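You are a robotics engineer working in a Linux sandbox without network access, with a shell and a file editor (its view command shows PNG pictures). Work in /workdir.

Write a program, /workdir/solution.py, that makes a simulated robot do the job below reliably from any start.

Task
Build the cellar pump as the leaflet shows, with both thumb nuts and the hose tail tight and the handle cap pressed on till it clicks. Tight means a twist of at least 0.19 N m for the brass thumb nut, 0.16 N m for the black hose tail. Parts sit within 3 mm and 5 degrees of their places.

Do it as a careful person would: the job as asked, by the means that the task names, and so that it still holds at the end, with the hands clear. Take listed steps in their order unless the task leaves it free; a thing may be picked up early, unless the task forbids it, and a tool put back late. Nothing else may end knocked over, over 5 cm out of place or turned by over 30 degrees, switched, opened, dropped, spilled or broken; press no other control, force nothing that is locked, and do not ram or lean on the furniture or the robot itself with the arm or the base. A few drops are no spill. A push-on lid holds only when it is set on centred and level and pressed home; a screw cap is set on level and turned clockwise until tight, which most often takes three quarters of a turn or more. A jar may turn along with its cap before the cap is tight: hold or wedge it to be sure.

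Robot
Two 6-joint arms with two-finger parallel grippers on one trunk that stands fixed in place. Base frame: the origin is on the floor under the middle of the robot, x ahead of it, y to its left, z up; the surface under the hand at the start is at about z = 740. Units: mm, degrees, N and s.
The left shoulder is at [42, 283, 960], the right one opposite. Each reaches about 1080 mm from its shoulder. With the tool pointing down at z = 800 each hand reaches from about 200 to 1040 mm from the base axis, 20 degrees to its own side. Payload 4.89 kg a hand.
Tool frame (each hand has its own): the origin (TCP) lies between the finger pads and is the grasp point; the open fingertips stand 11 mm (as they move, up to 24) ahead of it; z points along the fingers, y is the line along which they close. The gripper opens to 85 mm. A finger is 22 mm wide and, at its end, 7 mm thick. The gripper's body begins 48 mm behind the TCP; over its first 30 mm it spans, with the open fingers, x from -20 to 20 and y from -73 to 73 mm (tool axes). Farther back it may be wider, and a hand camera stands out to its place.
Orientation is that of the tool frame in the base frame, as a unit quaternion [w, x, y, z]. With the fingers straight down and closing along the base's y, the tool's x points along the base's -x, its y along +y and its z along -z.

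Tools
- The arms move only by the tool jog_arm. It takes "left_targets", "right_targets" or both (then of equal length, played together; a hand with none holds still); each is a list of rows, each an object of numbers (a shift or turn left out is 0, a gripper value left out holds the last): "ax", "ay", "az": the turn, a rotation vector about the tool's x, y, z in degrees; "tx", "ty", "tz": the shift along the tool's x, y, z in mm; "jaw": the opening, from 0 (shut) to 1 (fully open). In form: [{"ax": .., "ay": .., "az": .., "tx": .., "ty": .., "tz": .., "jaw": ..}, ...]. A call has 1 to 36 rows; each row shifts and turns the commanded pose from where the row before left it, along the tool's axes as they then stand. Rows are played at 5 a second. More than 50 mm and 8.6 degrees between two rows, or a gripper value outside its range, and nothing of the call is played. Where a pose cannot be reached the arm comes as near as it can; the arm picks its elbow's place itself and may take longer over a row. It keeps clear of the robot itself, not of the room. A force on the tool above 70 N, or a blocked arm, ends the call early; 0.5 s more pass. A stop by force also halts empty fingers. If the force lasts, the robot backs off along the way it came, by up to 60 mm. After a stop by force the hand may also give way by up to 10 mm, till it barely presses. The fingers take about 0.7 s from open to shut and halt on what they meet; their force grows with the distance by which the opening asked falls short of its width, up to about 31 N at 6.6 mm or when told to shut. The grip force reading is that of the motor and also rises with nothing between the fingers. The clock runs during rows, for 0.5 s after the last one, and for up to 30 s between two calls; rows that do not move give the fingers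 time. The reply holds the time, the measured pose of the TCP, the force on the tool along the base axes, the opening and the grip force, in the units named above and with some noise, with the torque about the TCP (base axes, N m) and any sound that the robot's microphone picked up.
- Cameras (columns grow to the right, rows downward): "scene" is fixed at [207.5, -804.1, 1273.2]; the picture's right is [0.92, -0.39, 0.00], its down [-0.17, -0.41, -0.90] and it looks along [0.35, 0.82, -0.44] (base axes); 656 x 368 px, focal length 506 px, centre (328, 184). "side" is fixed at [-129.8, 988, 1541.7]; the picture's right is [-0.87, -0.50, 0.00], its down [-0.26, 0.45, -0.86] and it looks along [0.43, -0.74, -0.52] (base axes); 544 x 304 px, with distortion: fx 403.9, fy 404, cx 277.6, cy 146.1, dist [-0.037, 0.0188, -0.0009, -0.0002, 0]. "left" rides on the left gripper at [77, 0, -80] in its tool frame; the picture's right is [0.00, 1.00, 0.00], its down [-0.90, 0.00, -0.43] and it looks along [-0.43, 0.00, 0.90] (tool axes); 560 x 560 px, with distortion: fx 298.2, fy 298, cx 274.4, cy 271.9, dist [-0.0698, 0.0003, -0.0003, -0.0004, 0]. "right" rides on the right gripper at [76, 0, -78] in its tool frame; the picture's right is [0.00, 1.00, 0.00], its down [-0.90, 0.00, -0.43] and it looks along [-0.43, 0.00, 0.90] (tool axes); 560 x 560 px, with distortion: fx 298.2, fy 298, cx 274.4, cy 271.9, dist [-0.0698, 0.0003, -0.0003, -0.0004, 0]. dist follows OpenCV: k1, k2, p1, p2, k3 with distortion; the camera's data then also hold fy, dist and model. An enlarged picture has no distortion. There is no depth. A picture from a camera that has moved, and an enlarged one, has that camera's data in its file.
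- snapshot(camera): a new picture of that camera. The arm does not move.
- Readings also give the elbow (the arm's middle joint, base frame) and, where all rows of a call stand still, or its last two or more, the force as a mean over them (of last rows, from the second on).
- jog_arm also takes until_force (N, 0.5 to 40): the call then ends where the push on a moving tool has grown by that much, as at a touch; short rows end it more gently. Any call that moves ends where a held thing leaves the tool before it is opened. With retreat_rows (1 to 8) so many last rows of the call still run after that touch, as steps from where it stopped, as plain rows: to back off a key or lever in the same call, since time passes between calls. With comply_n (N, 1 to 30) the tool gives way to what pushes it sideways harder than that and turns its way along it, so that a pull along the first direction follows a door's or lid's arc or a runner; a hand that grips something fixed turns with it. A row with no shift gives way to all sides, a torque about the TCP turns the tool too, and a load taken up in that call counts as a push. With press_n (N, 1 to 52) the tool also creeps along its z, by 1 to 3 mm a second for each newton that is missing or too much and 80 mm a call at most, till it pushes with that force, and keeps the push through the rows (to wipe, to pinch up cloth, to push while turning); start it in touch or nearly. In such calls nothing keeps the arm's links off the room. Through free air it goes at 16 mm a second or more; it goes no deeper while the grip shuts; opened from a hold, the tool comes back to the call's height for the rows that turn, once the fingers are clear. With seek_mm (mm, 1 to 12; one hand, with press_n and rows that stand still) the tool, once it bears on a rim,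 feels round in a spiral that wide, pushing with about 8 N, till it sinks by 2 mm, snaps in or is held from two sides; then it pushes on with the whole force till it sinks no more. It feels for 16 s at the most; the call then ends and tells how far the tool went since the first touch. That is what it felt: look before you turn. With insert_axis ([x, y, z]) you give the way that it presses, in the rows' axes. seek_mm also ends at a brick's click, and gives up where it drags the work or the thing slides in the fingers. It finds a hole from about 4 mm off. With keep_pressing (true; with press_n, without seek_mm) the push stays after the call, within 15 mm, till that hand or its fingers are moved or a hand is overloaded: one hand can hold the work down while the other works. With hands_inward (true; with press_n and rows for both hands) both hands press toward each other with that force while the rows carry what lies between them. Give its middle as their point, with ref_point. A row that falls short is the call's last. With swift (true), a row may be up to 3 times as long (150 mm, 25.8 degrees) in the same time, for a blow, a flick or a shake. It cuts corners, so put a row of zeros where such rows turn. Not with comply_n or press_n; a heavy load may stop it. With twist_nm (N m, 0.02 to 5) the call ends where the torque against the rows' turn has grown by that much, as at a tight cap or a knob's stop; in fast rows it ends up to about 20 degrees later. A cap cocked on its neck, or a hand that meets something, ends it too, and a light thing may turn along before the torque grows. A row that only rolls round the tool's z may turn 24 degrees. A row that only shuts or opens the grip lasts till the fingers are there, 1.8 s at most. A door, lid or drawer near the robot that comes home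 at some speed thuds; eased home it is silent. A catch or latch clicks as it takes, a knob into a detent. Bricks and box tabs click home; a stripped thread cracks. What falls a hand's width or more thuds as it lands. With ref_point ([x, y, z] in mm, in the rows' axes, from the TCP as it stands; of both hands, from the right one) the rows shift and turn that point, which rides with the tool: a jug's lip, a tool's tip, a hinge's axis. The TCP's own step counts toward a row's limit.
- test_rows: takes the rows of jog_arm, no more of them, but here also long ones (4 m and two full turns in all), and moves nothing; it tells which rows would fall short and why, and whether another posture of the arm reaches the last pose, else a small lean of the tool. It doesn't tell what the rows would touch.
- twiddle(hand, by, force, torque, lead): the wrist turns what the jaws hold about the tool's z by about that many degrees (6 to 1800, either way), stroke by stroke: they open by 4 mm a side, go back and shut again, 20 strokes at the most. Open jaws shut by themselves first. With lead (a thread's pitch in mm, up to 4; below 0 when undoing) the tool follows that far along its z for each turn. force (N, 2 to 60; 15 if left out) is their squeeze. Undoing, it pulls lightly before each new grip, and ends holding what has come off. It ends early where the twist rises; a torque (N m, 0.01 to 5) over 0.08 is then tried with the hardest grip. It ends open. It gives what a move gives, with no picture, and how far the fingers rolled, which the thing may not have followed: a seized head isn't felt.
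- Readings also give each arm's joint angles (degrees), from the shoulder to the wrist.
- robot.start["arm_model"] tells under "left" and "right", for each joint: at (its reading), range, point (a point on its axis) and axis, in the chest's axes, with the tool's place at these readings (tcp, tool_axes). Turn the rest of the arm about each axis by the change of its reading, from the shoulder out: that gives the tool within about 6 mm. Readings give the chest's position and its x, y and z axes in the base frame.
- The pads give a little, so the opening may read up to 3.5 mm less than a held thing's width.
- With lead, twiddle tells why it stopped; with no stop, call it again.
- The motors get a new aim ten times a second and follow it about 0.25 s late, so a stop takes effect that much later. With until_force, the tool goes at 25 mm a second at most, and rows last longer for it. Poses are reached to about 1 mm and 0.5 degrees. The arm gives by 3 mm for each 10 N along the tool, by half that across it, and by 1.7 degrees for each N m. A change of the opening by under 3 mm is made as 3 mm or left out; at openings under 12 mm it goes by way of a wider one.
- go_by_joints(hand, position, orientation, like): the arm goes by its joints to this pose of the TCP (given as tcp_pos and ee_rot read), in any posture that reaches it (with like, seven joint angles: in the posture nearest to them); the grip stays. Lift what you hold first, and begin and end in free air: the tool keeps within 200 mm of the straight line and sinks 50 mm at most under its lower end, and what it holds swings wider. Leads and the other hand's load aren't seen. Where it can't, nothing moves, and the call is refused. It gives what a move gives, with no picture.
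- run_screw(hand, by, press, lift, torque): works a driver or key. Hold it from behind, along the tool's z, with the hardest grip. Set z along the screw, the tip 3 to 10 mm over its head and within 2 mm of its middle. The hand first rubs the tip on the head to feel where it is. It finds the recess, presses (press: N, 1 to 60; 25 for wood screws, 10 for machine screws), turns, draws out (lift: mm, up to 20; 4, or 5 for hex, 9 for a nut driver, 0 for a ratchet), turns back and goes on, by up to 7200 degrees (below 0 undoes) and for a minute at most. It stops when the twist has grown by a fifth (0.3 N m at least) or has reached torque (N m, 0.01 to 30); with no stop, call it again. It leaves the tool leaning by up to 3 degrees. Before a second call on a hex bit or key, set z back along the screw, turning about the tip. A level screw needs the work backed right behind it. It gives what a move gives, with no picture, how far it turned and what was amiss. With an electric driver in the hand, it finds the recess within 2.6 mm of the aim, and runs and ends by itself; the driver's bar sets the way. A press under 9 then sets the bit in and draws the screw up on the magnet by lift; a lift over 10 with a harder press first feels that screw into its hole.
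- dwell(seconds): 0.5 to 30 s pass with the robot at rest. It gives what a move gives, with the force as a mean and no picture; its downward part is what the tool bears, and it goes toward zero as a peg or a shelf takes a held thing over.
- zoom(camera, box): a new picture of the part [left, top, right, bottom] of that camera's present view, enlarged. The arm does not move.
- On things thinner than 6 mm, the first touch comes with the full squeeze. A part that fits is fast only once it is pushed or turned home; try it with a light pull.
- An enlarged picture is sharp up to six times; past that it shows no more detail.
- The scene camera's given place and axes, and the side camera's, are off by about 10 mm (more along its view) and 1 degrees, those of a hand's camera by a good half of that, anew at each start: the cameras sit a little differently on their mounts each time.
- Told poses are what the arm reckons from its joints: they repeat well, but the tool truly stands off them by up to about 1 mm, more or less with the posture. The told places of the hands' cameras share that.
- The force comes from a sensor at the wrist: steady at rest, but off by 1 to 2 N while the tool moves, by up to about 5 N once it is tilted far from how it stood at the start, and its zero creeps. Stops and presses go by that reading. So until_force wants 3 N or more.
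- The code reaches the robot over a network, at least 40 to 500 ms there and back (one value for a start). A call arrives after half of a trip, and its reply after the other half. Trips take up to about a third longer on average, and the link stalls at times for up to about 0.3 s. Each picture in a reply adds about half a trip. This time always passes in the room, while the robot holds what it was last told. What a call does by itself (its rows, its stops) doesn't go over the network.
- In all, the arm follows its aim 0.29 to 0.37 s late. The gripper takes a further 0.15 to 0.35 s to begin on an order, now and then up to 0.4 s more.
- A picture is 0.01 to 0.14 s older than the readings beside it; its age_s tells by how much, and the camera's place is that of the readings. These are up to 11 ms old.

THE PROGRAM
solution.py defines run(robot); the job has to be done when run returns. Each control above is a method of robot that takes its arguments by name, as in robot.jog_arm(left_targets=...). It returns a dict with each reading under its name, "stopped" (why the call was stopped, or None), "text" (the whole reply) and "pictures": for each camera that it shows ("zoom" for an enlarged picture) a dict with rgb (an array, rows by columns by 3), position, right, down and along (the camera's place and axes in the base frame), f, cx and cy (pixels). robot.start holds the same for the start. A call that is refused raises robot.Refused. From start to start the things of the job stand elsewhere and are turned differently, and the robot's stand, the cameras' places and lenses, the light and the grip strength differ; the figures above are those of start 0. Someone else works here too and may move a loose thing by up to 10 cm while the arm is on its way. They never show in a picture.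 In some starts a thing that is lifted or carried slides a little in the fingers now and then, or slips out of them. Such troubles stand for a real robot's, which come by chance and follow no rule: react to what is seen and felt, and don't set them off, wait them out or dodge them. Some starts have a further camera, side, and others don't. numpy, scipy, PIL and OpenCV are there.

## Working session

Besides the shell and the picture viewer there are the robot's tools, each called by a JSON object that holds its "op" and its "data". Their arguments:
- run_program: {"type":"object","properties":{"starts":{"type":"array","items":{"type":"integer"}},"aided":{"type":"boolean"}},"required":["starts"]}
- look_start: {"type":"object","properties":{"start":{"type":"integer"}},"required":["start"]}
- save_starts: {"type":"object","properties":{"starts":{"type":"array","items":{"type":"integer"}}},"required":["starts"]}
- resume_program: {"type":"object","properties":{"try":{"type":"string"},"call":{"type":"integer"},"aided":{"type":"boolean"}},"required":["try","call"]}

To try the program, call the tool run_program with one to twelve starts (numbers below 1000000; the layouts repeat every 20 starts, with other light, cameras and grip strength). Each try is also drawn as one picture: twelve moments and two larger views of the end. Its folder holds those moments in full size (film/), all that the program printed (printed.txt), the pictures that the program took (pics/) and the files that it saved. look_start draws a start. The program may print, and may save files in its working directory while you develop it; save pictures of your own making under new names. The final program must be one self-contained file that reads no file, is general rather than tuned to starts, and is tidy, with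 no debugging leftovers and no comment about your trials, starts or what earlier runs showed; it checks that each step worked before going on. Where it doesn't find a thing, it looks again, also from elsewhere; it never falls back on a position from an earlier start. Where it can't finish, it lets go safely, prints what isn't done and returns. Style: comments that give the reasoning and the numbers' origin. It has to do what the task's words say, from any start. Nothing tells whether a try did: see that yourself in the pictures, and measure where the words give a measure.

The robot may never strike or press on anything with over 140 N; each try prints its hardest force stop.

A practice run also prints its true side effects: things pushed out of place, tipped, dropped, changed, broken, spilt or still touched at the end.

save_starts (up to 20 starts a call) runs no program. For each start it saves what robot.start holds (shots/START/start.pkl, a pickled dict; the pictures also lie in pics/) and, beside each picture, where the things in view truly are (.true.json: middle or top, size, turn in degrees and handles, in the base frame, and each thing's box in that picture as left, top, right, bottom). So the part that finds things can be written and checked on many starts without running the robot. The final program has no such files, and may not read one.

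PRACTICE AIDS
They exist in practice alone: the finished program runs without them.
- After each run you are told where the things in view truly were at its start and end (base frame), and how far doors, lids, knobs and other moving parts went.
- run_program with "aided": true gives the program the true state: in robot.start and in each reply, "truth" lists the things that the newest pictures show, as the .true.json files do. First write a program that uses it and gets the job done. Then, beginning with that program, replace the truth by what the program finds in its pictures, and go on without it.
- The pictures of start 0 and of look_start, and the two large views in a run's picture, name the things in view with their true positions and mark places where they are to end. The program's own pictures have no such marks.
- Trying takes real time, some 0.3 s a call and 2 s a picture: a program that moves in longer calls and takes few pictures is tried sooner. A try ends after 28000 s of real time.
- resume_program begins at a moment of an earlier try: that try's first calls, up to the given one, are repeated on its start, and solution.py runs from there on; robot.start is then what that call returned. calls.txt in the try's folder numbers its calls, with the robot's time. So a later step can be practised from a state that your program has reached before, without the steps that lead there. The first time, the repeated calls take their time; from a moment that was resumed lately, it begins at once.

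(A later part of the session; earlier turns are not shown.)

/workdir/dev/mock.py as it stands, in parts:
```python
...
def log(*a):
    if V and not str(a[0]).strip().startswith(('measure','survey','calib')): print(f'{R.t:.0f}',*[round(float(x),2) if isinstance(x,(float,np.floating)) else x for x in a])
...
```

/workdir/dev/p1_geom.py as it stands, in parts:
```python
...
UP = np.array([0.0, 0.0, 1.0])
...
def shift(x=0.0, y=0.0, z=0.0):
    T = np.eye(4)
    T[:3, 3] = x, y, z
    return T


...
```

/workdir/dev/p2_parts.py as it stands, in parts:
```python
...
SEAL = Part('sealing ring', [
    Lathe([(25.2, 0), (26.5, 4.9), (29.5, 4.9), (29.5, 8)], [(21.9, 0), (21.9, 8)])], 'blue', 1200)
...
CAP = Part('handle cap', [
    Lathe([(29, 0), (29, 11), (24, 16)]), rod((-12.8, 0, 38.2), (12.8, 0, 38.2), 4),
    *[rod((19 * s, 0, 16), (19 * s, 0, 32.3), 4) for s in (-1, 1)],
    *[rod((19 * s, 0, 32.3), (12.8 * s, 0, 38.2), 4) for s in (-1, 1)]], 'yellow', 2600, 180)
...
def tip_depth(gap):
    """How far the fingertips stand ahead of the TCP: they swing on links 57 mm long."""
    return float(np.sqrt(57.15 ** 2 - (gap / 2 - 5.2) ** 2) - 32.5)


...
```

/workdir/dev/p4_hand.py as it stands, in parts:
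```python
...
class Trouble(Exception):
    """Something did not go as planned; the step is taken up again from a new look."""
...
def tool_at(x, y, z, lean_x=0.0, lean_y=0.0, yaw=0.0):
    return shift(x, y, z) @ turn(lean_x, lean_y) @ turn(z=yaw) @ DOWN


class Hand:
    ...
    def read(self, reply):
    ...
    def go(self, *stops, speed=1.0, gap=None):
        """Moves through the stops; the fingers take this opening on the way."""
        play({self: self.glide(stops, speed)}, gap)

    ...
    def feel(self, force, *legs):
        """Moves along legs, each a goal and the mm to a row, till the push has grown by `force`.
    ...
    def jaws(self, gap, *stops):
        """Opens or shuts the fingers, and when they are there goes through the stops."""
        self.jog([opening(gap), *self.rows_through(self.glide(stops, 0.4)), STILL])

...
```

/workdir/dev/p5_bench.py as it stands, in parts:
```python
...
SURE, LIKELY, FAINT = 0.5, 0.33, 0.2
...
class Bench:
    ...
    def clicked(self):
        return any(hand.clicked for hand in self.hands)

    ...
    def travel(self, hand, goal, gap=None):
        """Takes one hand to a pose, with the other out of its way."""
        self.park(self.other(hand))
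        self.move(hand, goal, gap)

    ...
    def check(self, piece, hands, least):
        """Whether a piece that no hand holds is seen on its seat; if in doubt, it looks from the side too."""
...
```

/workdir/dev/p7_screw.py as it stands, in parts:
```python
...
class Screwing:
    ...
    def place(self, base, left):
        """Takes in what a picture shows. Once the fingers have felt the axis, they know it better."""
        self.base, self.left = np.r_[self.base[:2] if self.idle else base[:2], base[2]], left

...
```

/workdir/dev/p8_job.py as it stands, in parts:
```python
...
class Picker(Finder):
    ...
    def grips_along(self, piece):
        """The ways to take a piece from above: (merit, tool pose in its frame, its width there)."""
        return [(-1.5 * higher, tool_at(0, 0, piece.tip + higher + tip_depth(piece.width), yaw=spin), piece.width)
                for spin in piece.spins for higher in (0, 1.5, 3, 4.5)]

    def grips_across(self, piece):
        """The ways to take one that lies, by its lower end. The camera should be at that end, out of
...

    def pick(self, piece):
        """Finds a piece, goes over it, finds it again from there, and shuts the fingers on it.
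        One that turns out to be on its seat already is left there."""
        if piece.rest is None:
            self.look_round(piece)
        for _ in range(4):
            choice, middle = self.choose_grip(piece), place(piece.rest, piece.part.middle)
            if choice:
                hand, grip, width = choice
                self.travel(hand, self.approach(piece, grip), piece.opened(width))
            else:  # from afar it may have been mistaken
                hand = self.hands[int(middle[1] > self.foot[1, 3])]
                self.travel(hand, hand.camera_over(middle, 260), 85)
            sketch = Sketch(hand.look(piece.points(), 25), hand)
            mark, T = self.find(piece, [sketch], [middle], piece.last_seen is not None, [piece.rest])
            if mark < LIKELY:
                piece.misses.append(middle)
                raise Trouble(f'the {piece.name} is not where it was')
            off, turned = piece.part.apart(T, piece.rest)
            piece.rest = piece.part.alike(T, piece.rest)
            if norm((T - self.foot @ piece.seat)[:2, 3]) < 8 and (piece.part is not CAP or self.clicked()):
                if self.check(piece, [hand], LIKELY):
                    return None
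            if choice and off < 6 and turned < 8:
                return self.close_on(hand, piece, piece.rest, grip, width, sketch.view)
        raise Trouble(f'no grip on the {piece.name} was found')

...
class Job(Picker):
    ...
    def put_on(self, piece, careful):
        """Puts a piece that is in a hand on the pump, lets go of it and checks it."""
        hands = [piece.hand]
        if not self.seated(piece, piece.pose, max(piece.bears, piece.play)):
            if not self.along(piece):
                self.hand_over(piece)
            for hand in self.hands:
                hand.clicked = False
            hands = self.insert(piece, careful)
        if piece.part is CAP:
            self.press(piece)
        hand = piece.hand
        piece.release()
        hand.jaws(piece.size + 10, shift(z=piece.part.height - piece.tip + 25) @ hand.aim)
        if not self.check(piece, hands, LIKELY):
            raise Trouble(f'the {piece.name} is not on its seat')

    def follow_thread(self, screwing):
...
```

```bash
cd /workdir; cat dev/build.py dev/harness.py dev/y_test.py dev/lg.sh dev/devlib.py; cat dev/mock.py
```

```text
"""build.py : dev solution.py with the harness; build.py resume RUN LABEL : from a checkpoint; build.py replay RUN UPTO [CKRUN LABEL]; build.py final : the clean program"""
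import sys,glob,re,os,pickle
def source(extra=True):
    fs=['/workdir/dev/head.py']+sorted(glob.glob('/workdir/dev/p[0-9]*.py'))+(sorted(glob.glob('/workdir/dev/y_*.py')) if extra else [])
    return '\n\n\n'.join(open(f).read().strip('\n') for f in fs)+'\n'
def rundir(r): return sorted(glob.glob(f'/workdir/runs/{r}*'),key=len)[0]
def dev(a):
    tape=state=None; upto=0
    if a: tape=rundir(a[1])+'/tape.pkl'
    if a and a[0]=='resume': state=rundir(a[1])+f'/ck_{a[2]}.pkl'
    if a and a[0]=='replay':
        upto=int(a[2])
        if len(a)>3: state=rundir(a[3])+f'/ck_{a[4]}.pkl'
    if state and a[0]=='resume': print('resume at',os.path.basename(rundir(a[1])),'call',pickle.load(open(state,'rb'))['n'])
    return source()+f'\nREPLAY,UPTO,STATE={tape!r},{upto},{state!r}\n'+open('/workdir/dev/harness.py').read()
if __name__=='__main__':
    a=sys.argv[1:]
    if a==['final']:
        s=source(False); s=re.sub(r'^ *(log|checkpoint)\(.*\n','',s,flags=re.M)
    else: s=dev(a)
    compile(s,'solution.py','exec'); open('/workdir/solution.py','w').write(s); print(len(s.split('\n')),'lines')


# ==== DEV HARNESS (not part of the final program)
import pickle as _pk, os as _os, time as _time
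np.set_printoptions(precision=2, suppress=True, linewidth=170)
def _pack(r):
    r=dict(r); r['pictures']={k:{**p,'rgb':cv2.imencode('.png',np.ascontiguousarray(p['rgb']),[cv2.IMWRITE_PNG_COMPRESSION,1])[1]} for k,p in r.get('pictures',{}).items()}; return r
def _unpack(r):
    r=dict(r); r['pictures']={k:{**p,'rgb':cv2.imdecode(p['rgb'],1)} for k,p in r.get('pictures',{}).items()}; return r
def _tape(path,most=10**9):
    out=[]
    with open(path,'rb') as f:
        while len(out)<most:
            try: out.append(_pk.load(f))
            except EOFError: break
    return out
class _End(BaseException): pass
class _Rec:
    def __init__(s, robot, replay=None, upto=0, state=None):
        s.robot=robot; s.n=0; s.t=0; s.upto=upto; s.tape=_tape(replay) if replay and upto else None; s.state=state
        s.Refused=robot.Refused if robot else type('Refused',(Exception,),{})
        s.start=_unpack(_tape(replay,1)[0][2]) if replay else robot.start
        s.f=open('tape.pkl','wb') if robot else None; s.last=s.start; s.log('start',{},s.start)
        if state:
            s.n=state['n']
            for _ in range(s.n): s.log('skip',{},{})
    def log(s,name,kw,r):
        if s.f: _pk.dump((name,kw,_pack(r)),s.f); s.f.flush()
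    def __getattr__(s,name):
        def call(**kw):
            s.n+=1
            if s.tape and s.n<=s.upto:
                if s.n>=len(s.tape): raise _End('end of tape')
                n2,kw2,r=s.tape[s.n]; r=_unpack(r); kw=kw2
                if n2!=name: raise _End(f'replay diverged at {s.n}: {name} vs {n2}')
                if 'refused' in r: raise s.Refused(r['refused'])
            elif s.robot is None: raise _End('end of replay')
            else:
                try: r=getattr(s.robot,name)(**kw)
                except s.Refused as e:
                    s.log(name,kw,{'refused':str(e)}); log(name,'REFUSED',e); raise
            if name=='zoom' and s.f and _JOB:
                with open('states.pkl','ab') as f: _pk.dump(_state(_JOB),f)
            s.log(name,kw,r); s.last=r; s.t=r.get('t',s.t)
            extra=[l for l in r['text'].split('\n') if not l.startswith(('t:','left','right','chest','taken','truth')) and 'of its own' not in l and 'changed by as much as was asked' not in l]
            if extra: log('       ~',name,' | '.join(extra)[:400])
            return r
        return call
_R=None
_print=print
_LOG=None
def log(*a):
    global _LOG
    if _R and _R.tape and _R.robot and _R.n<_R.upto: return
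    if _R and _R.robot and not _LOG: _LOG=open('log.txt','w')
    _print(f'#{_R.n} {_R.t:.0f}s' if _R else '',*[round(float(x),2) if isinstance(x,(float,np.floating)) else x for x in a],flush=True,file=_LOG)
def print(*a):
    log('PRINT',*a)
    if _LOG: _print(*a,flush=True)
def _plain(o): return {k:v for k,v in vars(o).items() if k in KEEP}
KEEP=('tool','aim','joints','gap','squeeze','force','torque','correction','clicked','grasp','rest','span','last_seen','misses','fitted','done','foot')
def _state(job,label=None): return dict(n=_R.n,label=label,job=_plain(job),hands=[_plain(h) for h in job.hands],pieces=[(_plain(p),job.hands.index(p.hand) if p.hand else None) for p in job.pieces])
_JOB=None; _init=Bench.__init__
def _init2(s,robot):
    global _JOB; _init(s,robot); _JOB=s
Bench.__init__=_init2
def checkpoint(job,label):
    st=_state(job,label)
    if _R.robot: _pk.dump(st,open(f'ck_{label}.pkl','wb'))
    log('#### checkpoint',label,'cpu',_time.process_time(),'real',round(_time.time()-_T0))
def restore(job):
    st=_R.state
    if not st: return None
    vars(job).update(st['job'])
    for p,(d,k) in zip(job.pieces,st['pieces']): vars(p).update(d); p.hand=None if k is None else job.hands[k]
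    for h,d in zip(job.hands,st['hands']): vars(h).update(d)
    return st['label']
_run=run; _T0=_time.time()
def run(robot):
    global _R
    _R=_Rec(robot,REPLAY,UPTO,_pk.load(open(STATE,'rb')) if STATE else None); t0=_time.process_time()
    try: _run(_R)
    finally: print('sim',round(_R.t),'cpu',round(_time.process_time()-t0),'calls',_R.n)
NAMES={'strainer ring':'slotted strainer ring','casing':'yellow pump casing','shaft':'white ceramic shaft','impeller':'red impeller','sealing ring':'blue sealing ring','motor':'pump motor','thumb nut':'brass thumb nut','valve poppet':'green valve poppet','hose tail':'black hose tail','handle cap':'yellow handle cap'}
def things(r):
    t=r.get('truth',[]); return t['things'] if isinstance(t,dict) else t
def show(robot,name,tag=''):
    for t in things(robot.last):
        if t['name']==NAMES.get(name,name): log('   TRUTH',tag,{k:v for k,v in t.items() if k not in('box','size','name')}); return t
_Job=Job
class Job(_Job):
    def build(s):
        s.find_foot(); hand=s.hands[1]; s.calibrate(hand); seal=s.steps[4]
        s.hands[0].correction=np.eye(4)
        s.step(s.steps[0]); s.step(s.steps[1]); home=seal.rest; seat=s.foot@seal.seat
        rng=np.random.default_rng(int(s.foot[0,3]*100))
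        for k,off in enumerate((3,2,4,2.5,5)):
            a=rng.uniform(0,360); s.off=place(turn(z=a),[off,0,0]); log('==== cycle',k,s.off)
            try:
                s.pick(seal); show(s.robot,seal.name,'gripped'); s.put_on(seal,False)
            except Trouble as e: log('TROUBLE',e)
            if seal.hand: hand.jaws(75,shift(z=60)@hand.aim); seal.release()
            t=show(s.robot,seal.name,'RESULT')
            if t and norm(np.array(t['centre'])-place(seat,seal.part.middle))<15 and t['tilt']>3:
                for yaw in (0,90):
                    top=tool_at(*place(seat,UP*(8+tip_depth(44))),yaw=yaw)
                    hand.go(shift(z=25)@top,gap=44); hand.feel(8,(shift(z=10)@top,5),(shift(z=-2)@top,1.5)); log('press',hand.tool[2,3]-top[2,3],hand.force)
                    hand.go(shift(z=25)@top); t=show(s.robot,seal.name,f'PRESSED {yaw}')
                    if t['tilt']<3: break
                if t['tilt']>3:
                    for yaw in (90,0):
                        low=tool_at(*place(seat,UP*(5.7+tip_depth(55))),yaw=yaw)
                        hand.go(shift(z=25)@low,gap=80); hand.feel(6,(low,3)); hand.jaws(55); hand.jaws(75,shift(z=25)@low); t=show(s.robot,seal.name,f'CENTRED {yaw}')
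            t=show(s.robot,seal.name); c=np.array(t['centre'])
            if norm(c-place(seat,seal.part.middle))<15:
                # back to the rails by its wall
                g=tool_at(c[0],c[1]+24.5,seat[2,3]+5.7+tip_depth(10))
                for _ in range(3):
                    hand.jaws(24,shift(z=30)@g); hand.feel(4,(shift(z=4)@g,5),(shift(z=-3)@g,1)); hand.jaws(0); log('wall',hand.gap,hand.squeeze)
                    if hand.gap>5: break
                up=shift(z=60)@g; back=shift(*home[:3,3]-np.r_[c[:2],seat[2,3]])@g
                hand.go(up,speed=.4); show(s.robot,seal.name,'lifted')
                hand.go(shift(z=100)@back,speed=.6); hand.go(shift(z=15)@back,speed=.6); hand.feel(5,(shift(z=-1)@back,3)); hand.jaws(22,shift(z=80)@back)
                t=show(s.robot,seal.name,'back'); c=np.array(t['centre'])
            seal.fitted=False; seal.last_seen=None; seal.rest=shift(*c-UP*4)
    def align(s,piece,hands):
        home=_Job.align(s,piece,hands)
        if piece.part is SEAL and norm(s.off):
            home=shift(*s.off)@home; piece.hand.settle(shift(z=piece.entry+5)@home,.45)
        return home
    def choose_grip(s,piece):
        hands=s.hands; c=None
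        try: s.hands=hands[1:]; c=_Job.choose_grip(s,piece)
        finally: s.hands=hands
        return c
    def watch(s,hand,points): return [hand]
    def measure_held(s,piece,*a):
        try: _Job.measure_held(s,piece,*a)
        finally: log('   believed',place(piece.pose,piece.part.middle),piece.hand.squeeze); show(s.robot,piece.name)
ATTEMPTS=3
#!/bin/bash
# lg.sh RUN [from [to]] [m] : the log without the many fits of the searches
awk -v a=${2:-0} -v b=${3:-99999} -v m=${4:-0} '{n=substr($1,2)+0} n<a||n>b{next} /   foot \[/{next} /    measure/{k++; buf=buf $0 "\n"; last=$0; next} /  find /{k=0;buf=""} {if(k>0){ if(k<=4||m) printf "%s",buf; else print last " (+" k-1 ")"}; k=0; buf=""; print}' $(ls -d /workdir/runs/$1* | awk "{print length, \$0}" | sort -n | head -1 | cut -d" " -f2)/log.txt | sed 's/np.float64//g; s/  */ /g' | cut -c1-220
# dev only: load the program's parts and helpers for drawing
import pickle,sys,glob,time
sys.path.insert(0,'/workdir/dev')
from mont import mont
for f in ['/workdir/dev/head.py']+sorted(glob.glob('/workdir/dev/p[0-9]*.py')): exec(compile(open(f).read(),f,'exec'))
np.set_printoptions(precision=2,suppress=True,linewidth=170)
def load(f): return pickle.load(open(f,'rb'))
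def draw(v,items,gamma=0.7,screens=()):
    a=(255*(v.rgb[:,:,::-1]/255.)**gamma).astype(np.uint8)
    for k,(solids,T) in enumerate(items):
        p,t=v.seen_edges(solids,T,max(.4,6/v.scale(T[:3,3])),screens)
        for u in v.pixels(place(T,p)): cv2.circle(a,(int(round(u[0]*4)),int(round(u[1]*4))),3,[(255,0,255),(0,255,0),(0,0,255)][k%3],-1,cv2.LINE_AA,2)
    return a
def tape(run):
    out=[]
    with open(sorted(glob.glob(f'/workdir/runs/{run}*/tape.pkl'),key=len)[0],'rb') as f:
        while True:
            try: out.append(pickle.load(f))
            except EOFError: return out
def pic(t,n):
    p=dict(list(t[n][2]['pictures'].values())[0]); p['rgb']=cv2.imdecode(p['rgb'],1); return p
def bgr(t,n,g=0.75):
    a=(255*(pic(t,n)['rgb'][:,:,::-1]/255.)**g).astype(np.uint8); cv2.putText(a,str(n),(5,25),0,.8,(0,0,255),2); return a
def toolof(r,side):
    w,*v=r[side+'_ee_rot']; T=shift(*r[side+'_tcp_pos']); T[:3,:3]=Rotation.from_quat([*v,w]).as_matrix(); return T
def offline(args,hook=None):
    """replay a tape offline with the current code: offline(['replay','008','100'])"""
    import build
    g={'__name__':'sol'}; exec(compile(build.dev(args),'sol','exec'),g)
    if hook: hook(g)
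    try: g['run'](None)
    except g['_End'] as e: print('END',e)
    return g
def jobat(run,label):
    """the job as it stood at a checkpoint"""
    t=tape(run); st=load(glob.glob(f'/workdir/runs/{run}*/ck_{label}.pkl')[0])
    class R: pass
    r=R(); r.start=dict(t[0][2]); r.start['pictures']={k:{**p,'rgb':cv2.imdecode(p['rgb'],1)} for k,p in r.start['pictures'].items()}
    job=Job(r); vars(job).update(st['job'])
    for p,(d,k) in zip(job.pieces,st['pieces']): vars(p).update(d); p.hand=None if k is None else job.hands[k]
    for h,d in zip(job.hands,st['hands']): vars(h).update(d)
    return job,t
def log(*a): print(*a)
def checkpoint(*a): pass
NAMES={'strainer ring':'slotted strainer ring','casing':'yellow pump casing','shaft':'white ceramic shaft','impeller':'red impeller','sealing ring':'blue sealing ring','motor':'pump motor','thumb nut':'brass thumb nut','valve poppet':'green valve poppet','hose tail':'black hose tail','handle cap':'yellow handle cap'}
def things(r):
    t=r['truth']; return t['things'] if isinstance(t,dict) else t
def robot_of(t):
    class R: pass
    r=R(); r.start=dict(t[0][2]); r.start['pictures']={c:{**p,'rgb':cv2.imdecode(p['rgb'],1)} for c,p in r.start['pictures'].items()}; return r
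def states(run):
    out={}
    with open(sorted(glob.glob(f'/workdir/runs/{run}*/states.pkl'),key=len)[0],'rb') as f:
        while True:
            try: s=pickle.load(f); out[s['n']]=s
            except EOFError: return out
class Case:
    """a run's tape with the job's state at each picture"""
    def __init__(s,run): s.t=tape(run); s.st=states(run); s.job=Job(robot_of(s.t))
    def at(s,n):
        import copy
        st=copy.deepcopy(s.st[n]); job=s.job; vars(job).update(st['job'])
        for p,(d,k) in zip(job.pieces,st['pieces']): vars(p).update(d); p.hand=None if k is None else job.hands[k]
        for h,d in zip(job.hands,st['hands']): vars(h).update(d)
        hand=job.hands[s.t[n][1]['camera']=='left']
        return job,hand,View(pic(s.t,n),hand.correction)
"""dev only: runs the program on a kinematic stand-in with perfect vision; checks planning, clearances and time. mock.py layouts [v] [drop=NAME] [move=NAME]"""
exec(open('/workdir/dev/devlib.py').read())
import json
V='v' in sys.argv[2:]
OPT=dict(a.split('=') for a in sys.argv[2:] if '=' in a)
def log(*a):
    if V and not str(a[0]).strip().startswith(('measure','survey','calib')): print(f'{R.t:.0f}',*[round(float(x),2) if isinstance(x,(float,np.floating)) else x for x in a])
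class Robot:
    class Refused(Exception): pass
    def __init__(s,k):
        s.rng=np.random.default_rng(k+int(OPT.get('seed',0))*100); s.start=load(f'/workdir/shots/{k}/start.pkl'); s.t=0; s.calls=0; s.warn={}
        th=[]
        for f in glob.glob(f'/workdir/shots/{k}/pics/*.true.json'):
            x=json.load(open(f)); x=x['things'] if isinstance(x,dict) else x
            th+=[t for t in x if not any(t['name']==u['name'] and t['centre']==u['centre'] for u in th)]
        f=[t for t in th if t['name']=='pump foot'][0]
        s.w=Finder(s); s.w.foot=shift(*f['centre'][:2],752)@turn(z=f['yaw'])
        for p in s.w.pieces:
            t=[t for t in th if t['name']==NAMES[p.name]][0]; th.remove(t); c=np.array(t['centre'])
            loc=place(inv(s.w.foot),c); out=s.w.foot[:3,:3]@unit((loc-np.clip(loc,[-310,-80,-99],[310,160,99]))+1e-6)
            if t['tilt']>50:
                for _ in range(50):
                    T=shift(*c)@turn(z=-95 if p.part is POPPET else s.rng.uniform(0,360))@turn(y=t['tilt'])@shift(*-p.part.middle)
                    if s.w.room(place(T,p.part.skin))>-1.5: break
            else: T=shift(*c)@turn(*t['tilt']*unit(np.cross(UP,out)))@turn(z=t['yaw'])@shift(0,23.5*(p.part is CASING),-t['size'][2]/2)
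            p.rest=T
        s.h={h.side:h for h in s.w.hands}; s.events=dict(OPT); s.carried=0
    def note(s,what,v):
        if v<s.warn.get(what,(99,))[0]: s.warn[what]=(round(float(v),1),round(s.t))
    def reply(s,stopped=None,text=''):
        r={'stopped':stopped,'text':text,'heard':text[7:],'t':s.t,'pictures':{}}
        for n,h in s.h.items():
            q=Rotation.from_matrix(h.tool[:3,:3]).as_quat()
            r.update({f'{n}_tcp_pos':h.tool[:3,3].copy(),f'{n}_ee_rot':[q[3],*q[:3]],f'{n}_joint angles':h.joints,f'{n}_ft_force':[0,0,0],f'{n}_ft_torque':[0,0,0.3*bool(s.w.held(h) and s.w.held(h).twist and s.on_axis(s.w.held(h)) is not None and s.on_axis(s.w.held(h))<1e-3 and getattr(s,'bound',None) is s.w.held(h))],f'{n}_finger_gap':h.gap,f'{n}_gripper_force':20*bool(s.w.held(h))})
        return r
    def on_axis(s,p): 
        for q in s.w.pieces:
            d=(p.pose-s.w.foot@q.seat)[:3,3]
            if q.part is p.part and norm(d[:2])<2: return d[2]
    def jaw(s,h,g):
        p=s.w.held(h)
        if p and g>h.gap+1:
            p.rest=p.pose; p.hand=None; z=s.on_axis(p)
            if z is not None and not p.twist and p.part is not CAP and z<12: p.rest=shift(z=-z)@p.rest
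            p=None
        if g<h.gap and not p:
            best=(g,None)
            for q in s.w.pieces:
                pts=place(inv(h.tool),q.points()); tip=tip_depth(30)
                pts=pts[(abs(pts[:,0])<11)&(pts[:,2]<tip)&(pts[:,2]>tip-38)&(abs(pts[:,1])<h.gap/2)]
                if len(pts) and np.ptp(pts[:,1])>best[0]: best=(np.ptp(pts[:,1]),q)
            w,q=best
            if q: q.grasp=inv(h.tool)@q.pose; q.hand=h; g=g if q.part is SEAL else w
        elif p: g=h.gap
        h.gap=g
    def fall(s,p,at):
        for _ in range(200):
            spot=at+np.r_[s.rng.normal(0,40,2),0]
            poses=[T for T in s.w.resting(p.part,spot,True) if abs(T[2,2])<0.4] if OPT.get('lie') else s.w.resting(p.part,spot,False)[:1]
            T=poses[s.rng.integers(len(poses))]; p.hand=None; p.rest=None
            if s.w.room(place(T,p.part.skin))>-1.5: break
        p.rest=T
    def jog_arm(s,left_targets=(),right_targets=(),swift=False,until_force=None,twist_nm=None,press_n=None,seek_mm=None):
        s.calls+=1; s.t+=0.65; n=max(len(left_targets),len(right_targets)); assert 1<=n<=36,n
        for i in range(n):
            s.t+=0.2
            for side,rows in (('left',left_targets),('right',right_targets)):
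                if not rows: continue
                h=s.h[side]; row=rows[i]; st=np.array([row.get(k,0.) for k in ROW_KEYS]); m=3 if swift else 1
                if norm(st[:3])>50*m or norm(st[3:])>(24 if norm(st[:5])<1e-6 and not swift else 8.6*m)+1e-6: raise s.Refused(f'row too long {st}')
                if until_force: s.t+=max(0,norm(st[:3])/25-0.2)
                if list(row)==['jaw']: s.t+=0.6
                T=h.tool@shift(*st[:3])@turn(*st[3:]); q=h.solve(T,h.joints); assert q is not None
                h.joints=q; p=s.w.held(h); z0=p and s.on_axis(p); old=h.tool; h.tool=T
                if p and p.twist and z0 is not None and z0<p.bears+.01 and abs(st[5])>1:
                    z=max(0,z0-st[5]*p.pitch/360); P=old@p.grasp; p.grasp=inv(T)@shift(z=z-z0)@P
                    if z==0 and twist_nm: s.bound=p; return s.reply('the torque grew')
                elif p and until_force and s.on_axis(p) is not None and s.on_axis(p)<p.bears:
                    h.tool=shift(z=p.bears-s.on_axis(p))@T; return s.reply('force')
                elif p and until_force and s.w.room(p.points())<-0.5 and s.on_axis(p) is None: return s.reply('force')
                if press_n and p and p.part is CAP and press_n>20: h.tool=shift(z=-s.on_axis(p))@T; return s.reply(None,'heard: snap')
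                if until_force and h.gap==0 and T[2,3]<752+ON_BUSH: h.tool=shift(z=752+ON_BUSH-T[2,3])@T; return s.reply('force')
                if 'jaw' in row: assert 0<=row['jaw']<=1; s.jaw(h,85*row['jaw'])
                p=s.w.held(h)
                if p and p.name.endswith(s.events.get('drop','-')) and norm(st[:2])>20:
                    del s.events['drop']; s.fall(p,p.pose[:3,3]); h.gap=0 if p.part is not SEAL else h.gap; return s.reply('left the tool')
                if norm(st)>0 and h.gap>0 or p:
                    g=place(h.tool,gripper_skin(round(h.gap))[::2]); near=[q for q in s.w.pieces if norm(place(q.pose,q.part.middle)-h.tool[:3,3])<70 and abs(place(inv(h.tool),place(q.pose,q.part.middle))[1])<8]
                    s.note('grip'+('F' if norm(st[:3])>12 else ''),s.w.room(g,near))
                    if p and norm(st[:2])>8 and p.points()[:,2].min()>790: s.note('load',s.w.room(p.points()))
                    o=s.w.other(h); s.note('hands',distance(fingers(round(o.gap))+WRIST,place(inv(o.tool),g)).min())
                    s.note('bones/10',norm(h.bones(h.joints)[:20,None]-o.bones(o.joints)[:20],axis=2).min()/10)
        return s.reply()
    def zoom(s,camera,box):
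        s.t+=0.4; h=s.h[camera]; C=h.tool@h.mount; assert 0<=box[0]<box[2]<=560 and 0<=box[1]<box[3]<=560,box
        return {'pictures':{'zoom':dict(rgb=np.zeros((56,56,3),np.uint8),position=C[:3,3],right=C[:3,0],down=C[:3,1],along=C[:3,2],f=20,cx=28,cy=28)}}
def truths(solids):
    out=[p.pose for p in R.w.pieces if p.part.solids is solids or (p.part is SEAL and solids is SQUEEZED_SEAL.solids)]
    return out or [R.w.foot]
def fit(solids,T,views,reach,trust,screens=(),axes=None):
    R.t+=0.12; P=min(truths(solids),key=lambda P:norm((P-T)[:3,3]))
    ok=norm((P-T)[:3,3])<15 and angle(P[:3,2],T[:3,2])<30
    return (shift(*R.rng.normal(0,.1,3))@P if ok else T),[0.7 if ok else 0.1]*len(views)
def search(part,sketches,spots,poses,free=None):
    spots=np.array(spots)
    if len(spots): poses(spots[0])
    taken=[p.rest for p in JOB.standing()]
    return [P for P in truths(part.solids) if len(spots) and norm((spots-place(P,part.middle))[:,:2],axis=1).min()<35 and (len(sketches)==1 or all(norm((P-Q)[:3,3])>3 for Q in taken))]
class Sketch:
    def __init__(s,view,hand): s.view=view
    def slide(s,part,T,reach): return 1,T
    def coloured(s,*a): return np.array([1.])
    def area(s,c,p,r): return 70*(norm(p-place(R.w.foot,ARROW))<10)
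_J=Job
class Job(_J):
    def __init__(s,r):
        global JOB; JOB=s; _J.__init__(s,r); s.times=[]
    def step(s,p):
        if p.name.endswith(R.events.get('move','-')) and p.rest is not None:
            del R.events['move']; q=R.w.pieces[s.pieces.index(p)]; R.fall(q,q.rest[:3,3]+[30,30,0])
        t=R.t; _J.step(s,p); s.times.append(round(R.t-t))
for k in map(int,sys.argv[1].split(',')):
    R=Robot(k); t0=time.process_time(); print('== layout',k); run(R)
    print('   t',round(R.t),JOB.times,'calls',R.calls,'cpu',round(time.process_time()-t0),R.warn,[float(round(R.on_axis(p),1)) if R.on_axis(p) is not None else None for p in R.w.pieces],flush=True)
```

```bash
cd /workdir; for s in 3 13; do echo == $s; dev/lg.sh 020_start$s | grep -v "^#[0-9]* [0-9]*s  *measure" | cut -c1-170 | tail -70; done
```

```text
== 3
#65 156s TRUTH {'centre': [660.0, 5.0, 851.0], 'yaw': 180.0, 'tilt': 0, 'foot_top_z': [847.0, 855.0]}
#65 156s off [ -0.33 0.53 -45.69] 0.28 grasp [ 0.24 0.14 22.18] [-0.01 -0. -1. ]
#68 162s lowered False 7.37 [-0.45 0.03 7.39] [-0.8 -0.1 0.1] 41.1
#70 164s survey left [ 0.12 0.05 -0.93] [-0.01 -0.01 0.09] 0.69
#70 164s sits sealing ring 0.91 [-0.72 0.31 -0.11] [ 0.07 -0.95 0. ]
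#70 164s TRUTH RESULT {'centre': [659.0, 5.0, 805.0], 'yaw': 180.0, 'tilt': 1, 'foot_top_z': [801.0, 810.0]}
#70 164s TRUTH {'centre': [659.0, 5.0, 805.0], 'yaw': 180.0, 'tilt': 1, 'foot_top_z': [801.0, 810.0]}
#73 173s wall 10.0 25.5
#74 175s TRUTH lifted {'centre': [660.0, 5.0, 866.0], 'yaw': -177.0, 'tilt': 0, 'foot_top_z': [862.0, 871.0]}
#78 184s TRUTH back {'centre': [798.0, 162.0, 765.0], 'yaw': -177.0, 'tilt': 0, 'foot_top_z': [761.0, 769.0]}
#78 184s ==== cycle 1 [-0.65 -1.89 0. ]
#78 184s grip left [798. 162. 787.7 0. 0. 0. ] merit 6.0 of 96
#80 187s find sealing ring 0.89 (array([-157.35, 137.38, 11.59]), 0)
#83 195s closed 40.3 1.9 [-2.3 -0.9 8.8] [798. 161.4 791.1]
#83 195s TRUTH gripped {'centre': [798.0, 162.0, 765.0], 'yaw': -177.0, 'tilt': 0, 'foot_top_z': [761.0, 769.0]}
#85 199s survey left [ 0.24 -0.51 -0.88] [-0. 0.02 0.35] 0.66
#85 199s held sealing ring 0.05 [-0.29 0.07 -2.52] [ 0.01 -1.17 -0. ]
#85 199s believed [658.23 6.36 848.43] 0.0
#85 199s TRUTH {'centre': [798.0, 162.0, 765.0], 'yaw': -177.0, 'tilt': 0, 'foot_top_z': [761.0, 769.0]}
#85 199s TROUBLE the sealing ring is not seen in the fingers
#86 204s TRUTH RESULT {'centre': [798.0, 162.0, 765.0], 'yaw': -177.0, 'tilt': 0, 'foot_top_z': [761.0, 769.0]}
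#86 204s TRUTH {'centre': [798.0, 162.0, 765.0], 'yaw': -177.0, 'tilt': 0, 'foot_top_z': [761.0, 769.0]}
#86 204s ==== cycle 2 [ 3.39 -2.12 0. ]
#86 204s grip left [798. 162. 787.7 0. 0. 0. ] merit 6.0 of 96
#88 206s find sealing ring 0.89 (array([-157.22, 137.61, 11.68]), 0)
#91 214s closed 39.6 0.1 [-0.6 -0.1 0.9] [797.4 161.5 786.5]
#91 214s TROUBLE the fingers missed the sealing ring
#91 214s TRUTH RESULT {'centre': [798.0, 168.0, 769.0], 'yaw': -176.0, 'tilt': 25, 'foot_top_z': [753.0, 786.0]}
#91 214s TRUTH {'centre': [798.0, 168.0, 769.0], 'yaw': -176.0, 'tilt': 25, 'foot_top_z': [753.0, 786.0]}
#91 214s ==== cycle 3 [-2.49 -0.27 0. ]
#91 214s grip left [798. 168. 788.7 0. 0. 0. ] merit 12.53 of 96
#93 217s find sealing ring 0.89 (array([-161.55, 137.72, 11.43]), 1)
#97 226s closed 40.3 1.5 [-0.7 -0.3 1.5] [797.6 166.9 783.7]
#97 226s TRUTH gripped {'centre': [798.0, 167.0, 765.0], 'yaw': -176.0, 'tilt': 9, 'foot_top_z': [756.0, 774.0]}
#99 230s survey left [ 0.46 -0.14 -0.81] [0.01 0.02 0.35] 0.65
#99 230s held sealing ring 0.59 [ 0.94 0.79 -1.13] [ 1.62 -1.13 -0. ]
#99 230s believed [659.78 5.33 848.05] 0.9
#99 230s TRUTH {'centre': [659.0, 5.0, 850.0], 'yaw': -176.0, 'tilt': 9, 'foot_top_z': [841.0, 859.0]}
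#99 230s off [ -0.6 -0.68 -43.87] 1.93 grasp [-0.91 0.79 24.84] [ 0.02 -0.03 -1. ]
#105 240s lowered False 4.82 [ 0.14 -0.41 4.84] [-0.6 0.3 0.4] 40.3
#107 242s survey left [ 0.45 -0.17 -1.13] [0.01 0.02 0.28] 0.61
#107 242s sits sealing ring 0.33 [ 0.36 -0.32 5.57] [ 0.9 -0.8 0. ]
#108 242s survey left [ 0.43 -0.1 -1.03] [0.01 0.03 0.28] 0.63
#108 242s sits sealing ring 0.35 [-0.31 -0.22 6.6 ] [ 0.88 -0.09 0. ]
#108 242s TROUBLE the sealing ring is not on its seat
#108 242s TRUTH RESULT {'centre': [656.0, 5.0, 804.0], 'yaw': -172.0, 'tilt': 32, 'foot_top_z': [782.0, 826.0]}
#110 249s press 3.07 [-0.1 -0.2 1.6]
#111 250s TRUTH PRESSED 0 {'centre': [655.0, 5.0, 807.0], 'yaw': -168.0, 'tilt': 11, 'foot_top_z': [796.0, 817.0]}
#113 256s press 4.37 [-0.1 0. 2.1]
#114 258s TRUTH PRESSED 90 {'centre': [657.0, 5.0, 807.0], 'yaw': -169.0, 'tilt': 6, 'foot_top_z': [799.0, 815.0]}
#118 266s TRUTH CENTRED 90 {'centre': [660.0, 5.0, 805.0], 'yaw': -169.0, 'tilt': 1, 'foot_top_z': [800.0, 810.0]}
#122 275s TRUTH CENTRED 0 {'centre': [660.0, 5.0, 805.0], 'yaw': -169.0, 'tilt': 1, 'foot_top_z': [800.0, 810.0]}
#122 275s TRUTH {'centre': [660.0, 5.0, 805.0], 'yaw': -169.0, 'tilt': 1, 'foot_top_z': [800.0, 810.0]}
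#125 284s wall 9.6 25.7
#126 286s TRUTH lifted {'centre': [660.0, 5.0, 866.0], 'yaw': -169.0, 'tilt': 2, 'foot_top_z': [861.0, 871.0]}
#130 295s TRUTH back {'centre': [797.0, 162.0, 765.0], 'yaw': -169.0, 'tilt': 0, 'foot_top_z': [761.0, 769.0]}
#130 295s ==== cycle 4 [-0.29 -4.99 0. ]
#130 295s grip left [797. 162. 787.7 0. 0. 0. ] merit 6.0 of 96
#132 298s find sealing ring 0.89 (array([-157.37, 137.46, 11.68]), 0)
#135 305s closed 40.7 3.2 [0. 2.8 8.8] [798.1 163.1 791. ]
#135 305s TRUTH gripped {'centre': [797.0, 162.0, 765.0], 'yaw': -169.0, 'tilt': 0, 'foot_top_z': [761.0, 769.0]}
#137 310s survey left [ 0.05 -0.11 -0.91] [ 0.02 0. -0.13] 0.66
#137 310s held sealing ring 0.05 [-0.11 -0.18 -1.69] [-0.01 -1.15 0. ]
#137 310s believed [658.68 4.95 848.32] 0.0
#137 310s TRUTH {'centre': [797.0, 162.0, 765.0], 'yaw': -169.0, 'tilt': 0, 'foot_top_z': [761.0, 769.0]}
#137 310s TROUBLE the sealing ring is not seen in the fingers
#138 315s TRUTH RESULT {'centre': [797.0, 162.0, 765.0], 'yaw': -169.0, 'tilt': 0, 'foot_top_z': [761.0, 769.0]}
#138 315s TRUTH {'centre': [797.0, 162.0, 765.0], 'yaw': -169.0, 'tilt': 0, 'foot_top_z': [761.0, 769.0]}
#138 315s PRINT The pump is built.
#139 318s PRINT sim 318 cpu 59 calls 139
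== 13
#98 249s TRUTH RESULT {'centre': [800.0, 170.0, 766.0], 'yaw': 147.0, 'tilt': 8, 'foot_top_z': [757.0, 775.0]}
#98 249s TRUTH {'centre': [800.0, 170.0, 766.0], 'yaw': 147.0, 'tilt': 8, 'foot_top_z': [757.0, 775.0]}
#98 249s ==== cycle 2 [-1.94 3.5 0. ]
#98 249s grip left [800. 170. 788.7 0. 0. 0. ] merit 7.84 of 96
#100 251s find sealing ring 0.84 (array([-163.01, 139.56, 11.99]), 10)
#100 251s grip left [800.47 165.07 782.03 9.7 0.08 45. ] merit 2.05 of 50
#102 255s find sealing ring 0.85 (array([-163.83, 139.99, 11.28]), 10)
#105 265s closed 40.3 2.0 [ 0.2 -0.1 1.2] [800.8 165.3 782.2]
#105 265s TRUTH gripped {'centre': [801.0, 167.0, 764.0], 'yaw': 147.0, 'tilt': 21, 'foot_top_z': [746.0, 783.0]}
#107 270s survey left [-0.43 -0.79 -0.23] [ 0.05 -0.03 0.1 ] 0.54
#107 270s held sealing ring 0.65 [-0.41 0.63 -0.09] [ 1.3 -9.49 0. ]
#107 270s believed [659.38 5.95 850.24] 1.2
#107 270s TRUTH {'centre': [659.0, 5.0, 851.0], 'yaw': 101.0, 'tilt': 12, 'foot_top_z': [839.0, 863.0]}
#107 270s off [ -0.56 -0.19 -45.42] 9.48 grasp [ 0.32 0.63 22.71] [ 0.16 -0.02 -0.99]
#109 273s survey left [-0.4 -0.76 -0.2 ] [ 0.05 -0.07 0.07] 0.59
#109 273s held sealing ring 0.7 [ 0.04 -0.07 0.11] [ 1.35 -0.03 -0. ]
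#109 273s believed [659.2 5.61 849.84] 1.9
#109 273s TRUTH {'centre': [659.0, 4.0, 851.0], 'yaw': 100.0, 'tilt': 6, 'foot_top_z': [843.0, 858.0]}
#109 273s off [ 0.29 0.19 -44.94] 1.55 grasp [ 0.3 0.55 22.6 ] [ 0.17 -0.05 -0.99]
#112 280s lowered False 7.06 [0.28 0.07 7.75] [ 1. -0.6 2.2] 40.3
#114 282s survey left [-0.34 -0.78 -0.27] [ 0.05 -0.08 0.02] 0.59
#114 282s sits sealing ring 0.82 [-1.47 4.87 0.81] [10.73 3.43 -0. ]
#115 282s survey left [-0.35 -0.82 -0.3 ] [ 0.05 -0.07 0.01] 0.59
#115 282s sits sealing ring 0.82 [-1.47 4.87 0.78] [10.7 3.4 -0. ]
#115 282s TROUBLE the sealing ring is not on its seat
#115 282s TRUTH RESULT {'centre': [658.0, 10.0, 807.0], 'yaw': 101.0, 'tilt': 12, 'foot_top_z': [796.0, 817.0]}
#117 289s press 4.68 [-1.1 -0.1 2.1]
#118 291s TRUTH PRESSED 0 {'centre': [659.0, 9.0, 807.0], 'yaw': 102.0, 'tilt': 7, 'foot_top_z': [799.0, 815.0]}
#120 297s press 1.38 [-0.9 -0.5 1.2]
#121 299s TRUTH PRESSED 90 {'centre': [660.0, 6.0, 805.0], 'yaw': 104.0, 'tilt': 1, 'foot_top_z': [800.0, 810.0]}
#121 299s TRUTH {'centre': [660.0, 6.0, 805.0], 'yaw': 104.0, 'tilt': 1, 'foot_top_z': [800.0, 810.0]}
#124 310s wall 9.6 35.7
#125 312s TRUTH lifted {'centre': [659.0, 6.0, 866.0], 'yaw': 105.0, 'tilt': 0, 'foot_top_z': [862.0, 871.0]}
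#129 322s TRUTH back {'centre': [797.0, 161.0, 765.0], 'yaw': 104.0, 'tilt': 0, 'foot_top_z': [761.0, 769.0]}
#129 322s ==== cycle 3 [2.49 0.24 0. ]
#129 322s grip left [797. 161. 787.7 0. 0. 0. ] merit 5.8 of 96
#131 324s find sealing ring 0.84 (array([-156.28, 137.04, 11.7 ]), 0)
#134 333s closed 39.7 0.1 [-0.6 -0.4 0.1] [798.6 161.3 786.6]
#134 333s TROUBLE the fingers missed the sealing ring
#134 333s TRUTH RESULT {'centre': [798.0, 171.0, 765.0], 'yaw': 103.0, 'tilt': 0, 'foot_top_z': [761.0, 769.0]}
#134 333s TRUTH {'centre': [798.0, 171.0, 765.0], 'yaw': 103.0, 'tilt': 0, 'foot_top_z': [761.0, 769.0]}
#134 333s ==== cycle 4 [ 3.92 -3.11 0. ]
#134 333s grip left [798. 171. 783.2 0. 0. 0. ] merit 8.48 of 96
#136 336s find sealing ring 0.85 (array([-165.51, 137.55, 11.77]), 0)
#139 344s closed 40.3 1.7 [-0.8 -0.6 1.9] [798.2 170. 782.9]
#139 344s TRUTH gripped {'centre': [798.0, 170.0, 765.0], 'yaw': 102.0, 'tilt': 0, 'foot_top_z': [761.0, 769.0]}
#141 349s survey left [-0.39 -0.55 -0.34] [ 0.03 -0.03 -0.19] 0.54
#141 349s held sealing ring 0.71 [-0.3 -0.18 0.51] [0.03 0.29 0. ]
#141 349s believed [660.22 5.44 851.03] 1.7
#141 349s TRUTH {'centre': [660.0, 6.0, 851.0], 'yaw': 102.0, 'tilt': 0, 'foot_top_z': [847.0, 856.0]}
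#141 349s off [ -0.44 0.41 -46.27] 0.36 grasp [ 0.14 -0.18 22.47] [-0.01 -0. -1. ]
#148 361s lowered False 7.19 [ 0.13 -0.41 7.57] [-0.6 -0.4 0.4] 40.3
#150 364s survey left [-0.47 -0.45 -0.32] [ 0.04 -0.03 -0.18] 0.53
#150 364s sits sealing ring 0.29 [ 1.17 -0.19 1.95] [0.15 1.88 0. ]
#151 364s survey left [-0.58 -0.45 -0.31] [ 0.04 -0.03 -0.17] 0.52
#151 364s sits sealing ring 0.24 [ 1.05 -0.15 5.42] [-0.63 4.04 -0. ]
#151 364s TROUBLE the sealing ring is not on its seat
#151 364s TRUTH RESULT {'centre': [665.0, 6.0, 811.0], 'yaw': 100.0, 'tilt': 43, 'foot_top_z': [785.0, 838.0]}
#153 372s press 4.48 [-1.1 0. 1.8]
#154 373s TRUTH PRESSED 0 {'centre': [667.0, 6.0, 808.0], 'yaw': 102.0, 'tilt': 23, 'foot_top_z': [790.0, 826.0]}
#156 379s press 3.38 [-0.9 -0.3 1.3]
#157 381s TRUTH PRESSED 90 {'centre': [662.0, 4.0, 807.0], 'yaw': 85.0, 'tilt': 7, 'foot_top_z': [798.0, 816.0]}
#161 390s TRUTH CENTRED 90 {'centre': [664.0, -1.0, 808.0], 'yaw': 88.0, 'tilt': 22, 'foot_top_z': [789.0, 827.0]}
#165 400s TRUTH CENTRED 0 {'centre': [668.0, 3.0, 809.0], 'yaw': 88.0, 'tilt': 30, 'foot_top_z': [787.0, 832.0]}
#165 400s TRUTH {'centre': [668.0, 3.0, 809.0], 'yaw': 88.0, 'tilt': 30, 'foot_top_z': [787.0, 832.0]}
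#168 408s wall 8.0 35.7
#169 411s TRUTH lifted {'centre': [674.0, 2.0, 870.0], 'yaw': 99.0, 'tilt': 27, 'foot_top_z': [849.0, 892.0]}
#173 421s TRUTH back {'centre': [809.0, 159.0, 765.0], 'yaw': 103.0, 'tilt': 0, 'foot_top_z': [761.0, 769.0]}
#173 421s PRINT The pump is built.
#174 424s PRINT sim 424 cpu 60 calls 174
```

```bash
cd /workdir; mkdir -p dev/old/v6; cp dev/p*.py dev/y_test.py dev/old/v6/; mv dev/y_test.py dev/old/y_seal_cycles.py
python3 - <<'E'
import re
p='/workdir/dev/p8_job.py'; s=open(p).read()
s=s.replace('''        """The ways to take a piece from above: (merit, tool pose in its frame, its width there)."""
        return [(-1.5 * higher, tool_at(0, 0, piece.tip + higher + tip_depth(piece.width), yaw=spin), piece.width)
                for spin in piece.spins for higher in (0, 1.5, 3, 4.5)]
''','''        """The ways to take a piece from above: (merit, tool pose in its frame, its width there).
        The seal stays only in fingers that reach well below its flange."""
        return [(-1.5 * higher, tool_at(0, 0, piece.tip + higher + tip_depth(piece.width), yaw=spin), piece.width)
                for spin in piece.spins for higher in ((0, 1.2) if piece.part is SEAL else (0, 1.5, 3, 4.5))]
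''')
s=s.replace('''            if norm((T - self.foot @ piece.seat)[:2, 3]) < 8 and (piece.part is not CAP or self.clicked()):
                if self.check(piece, [hand], LIKELY):
                    return None
''','''            if norm((T - self.foot @ piece.seat)[:2, 3]) < 14 and (piece.part is not CAP or self.clicked()):
                if self.settled(piece, [hand]):
                    return None
''')
s=s.replace('''        if not self.check(piece, hands, LIKELY):
            raise Trouble(f'the {piece.name} is not on its seat')
''','''        if not self.settled(piece, hands):
            raise Trouble(f'the {piece.name} is not on its seat')
''')
s=s.replace('''    def pick(self, piece):
''','''    def bed(self, hand, piece, yaw, gather):
        """Both fingertips press the seal level in the casing's mouth, twice, crosswise. With
        `gather` they first close round its flange, which brings it to the middle."""
        for each in (yaw, yaw + 90):
            top = tool_at(*place(self.foot @ piece.seat, UP * (SEAL.height + tip_depth(44))), yaw=each)
            self.travel(hand, shift(z=35) @ top, 80 if gather else 44)
            if gather and each == yaw:
                hand.feel(6, (shift(z=tip_depth(55) - tip_depth(44) - 2.3) @ top, 4))
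                hand.jaws(55)
                hand.jaws(75, shift(z=35) @ top)
            hand.jaws(44)
            hand.feel(8, (shift(z=15) @ top, 5), (shift(z=-2) @ top, 1.5))
            log('  bed', each, gather, hand.tool[2, 3] - top[2, 3], hand.force)
            hand.go(shift(z=35) @ top, speed=0.5)
        hand.jaws(70)

    def settled(self, piece, hands):
        """Whether a piece that no hand holds is on its seat. The soft seal may hang askew over it."""
        for yaw, gather in ((-90, False), (-45, False), (-90, True), (-45, False)) if piece.part is SEAL else ():
            if self.check(piece, hands, LIKELY):
                return True
            hands = hands[:1]
            self.bed(hands[0], piece, yaw, gather)
        return self.check(piece, hands, LIKELY)

    def pick(self, piece):
''')
open(p,'w').write(s)
E
grep -n "SEAL, (0" dev/old/v5/p5_bench.py; python3 dev/build.py; cd dev; time python3 mock.py 1,2 2>&1 | tail; time python3 mock.py 3 drop=ring move=tail 2>&1 | tail
```

```text
56:    seal = Piece(SEAL, (0, 0, 49), 31, 4, 59, 5.0, casing)
1958 lines
== layout 1
The pump is built.
   t 674 [34, 28, 28, 27, 26, 25, 125, 132, 22, 23, 111, 26] calls 172 cpu 14 {'grip': (2.0, 194), 'bones/10': (30.8, 152), 'gripF': (13.3, 97), 'load': (23.2, 569), 'hands': (10.2, 556)} [0.0, 0.0, 0.0, 0.0, 0.0, 0.0, 0.0, 0.0, 0.0, 0.0, 0.0]
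== layout 2
The pump is built.
   t 670 [34, 28, 28, 27, 26, 25, 121, 130, 24, 23, 113, 25] calls 170 cpu 14 {'grip': (1.8, 195), 'bones/10': (30.4, 153), 'gripF': (13.4, 97), 'load': (23.3, 566), 'hands': (10.1, 553)} [0.0, 0.0, 0.0, 0.0, 0.0, 0.0, 0.0, 0.0, 0.0, 0.0, 0.0]
== layout 3
With the strainer ring: an arm was stopped: left the tool.
With the hose tail: the hose tail is not where it was.
The pump is built.
   t 680 [58, 27, 28, 27, 26, 25, 120, 129, 24, 23, 100, 23] calls 170 cpu 14 {'grip': (1.9, 219), 'bones/10': (30.3, 176), 'gripF': (17.0, 376), 'load': (20.6, 578), 'hands': (72.7, 176)} [0.0, 0.0, 0.0, 0.0, 0.0, 0.0, -0.0, -0.0, 0.0, 0.0, 0.0]
real	0m28.228s
user	0m28.249s
sys	0m0.081s

real	0m14.452s
user	0m14.562s
sys	0m0.056s
```

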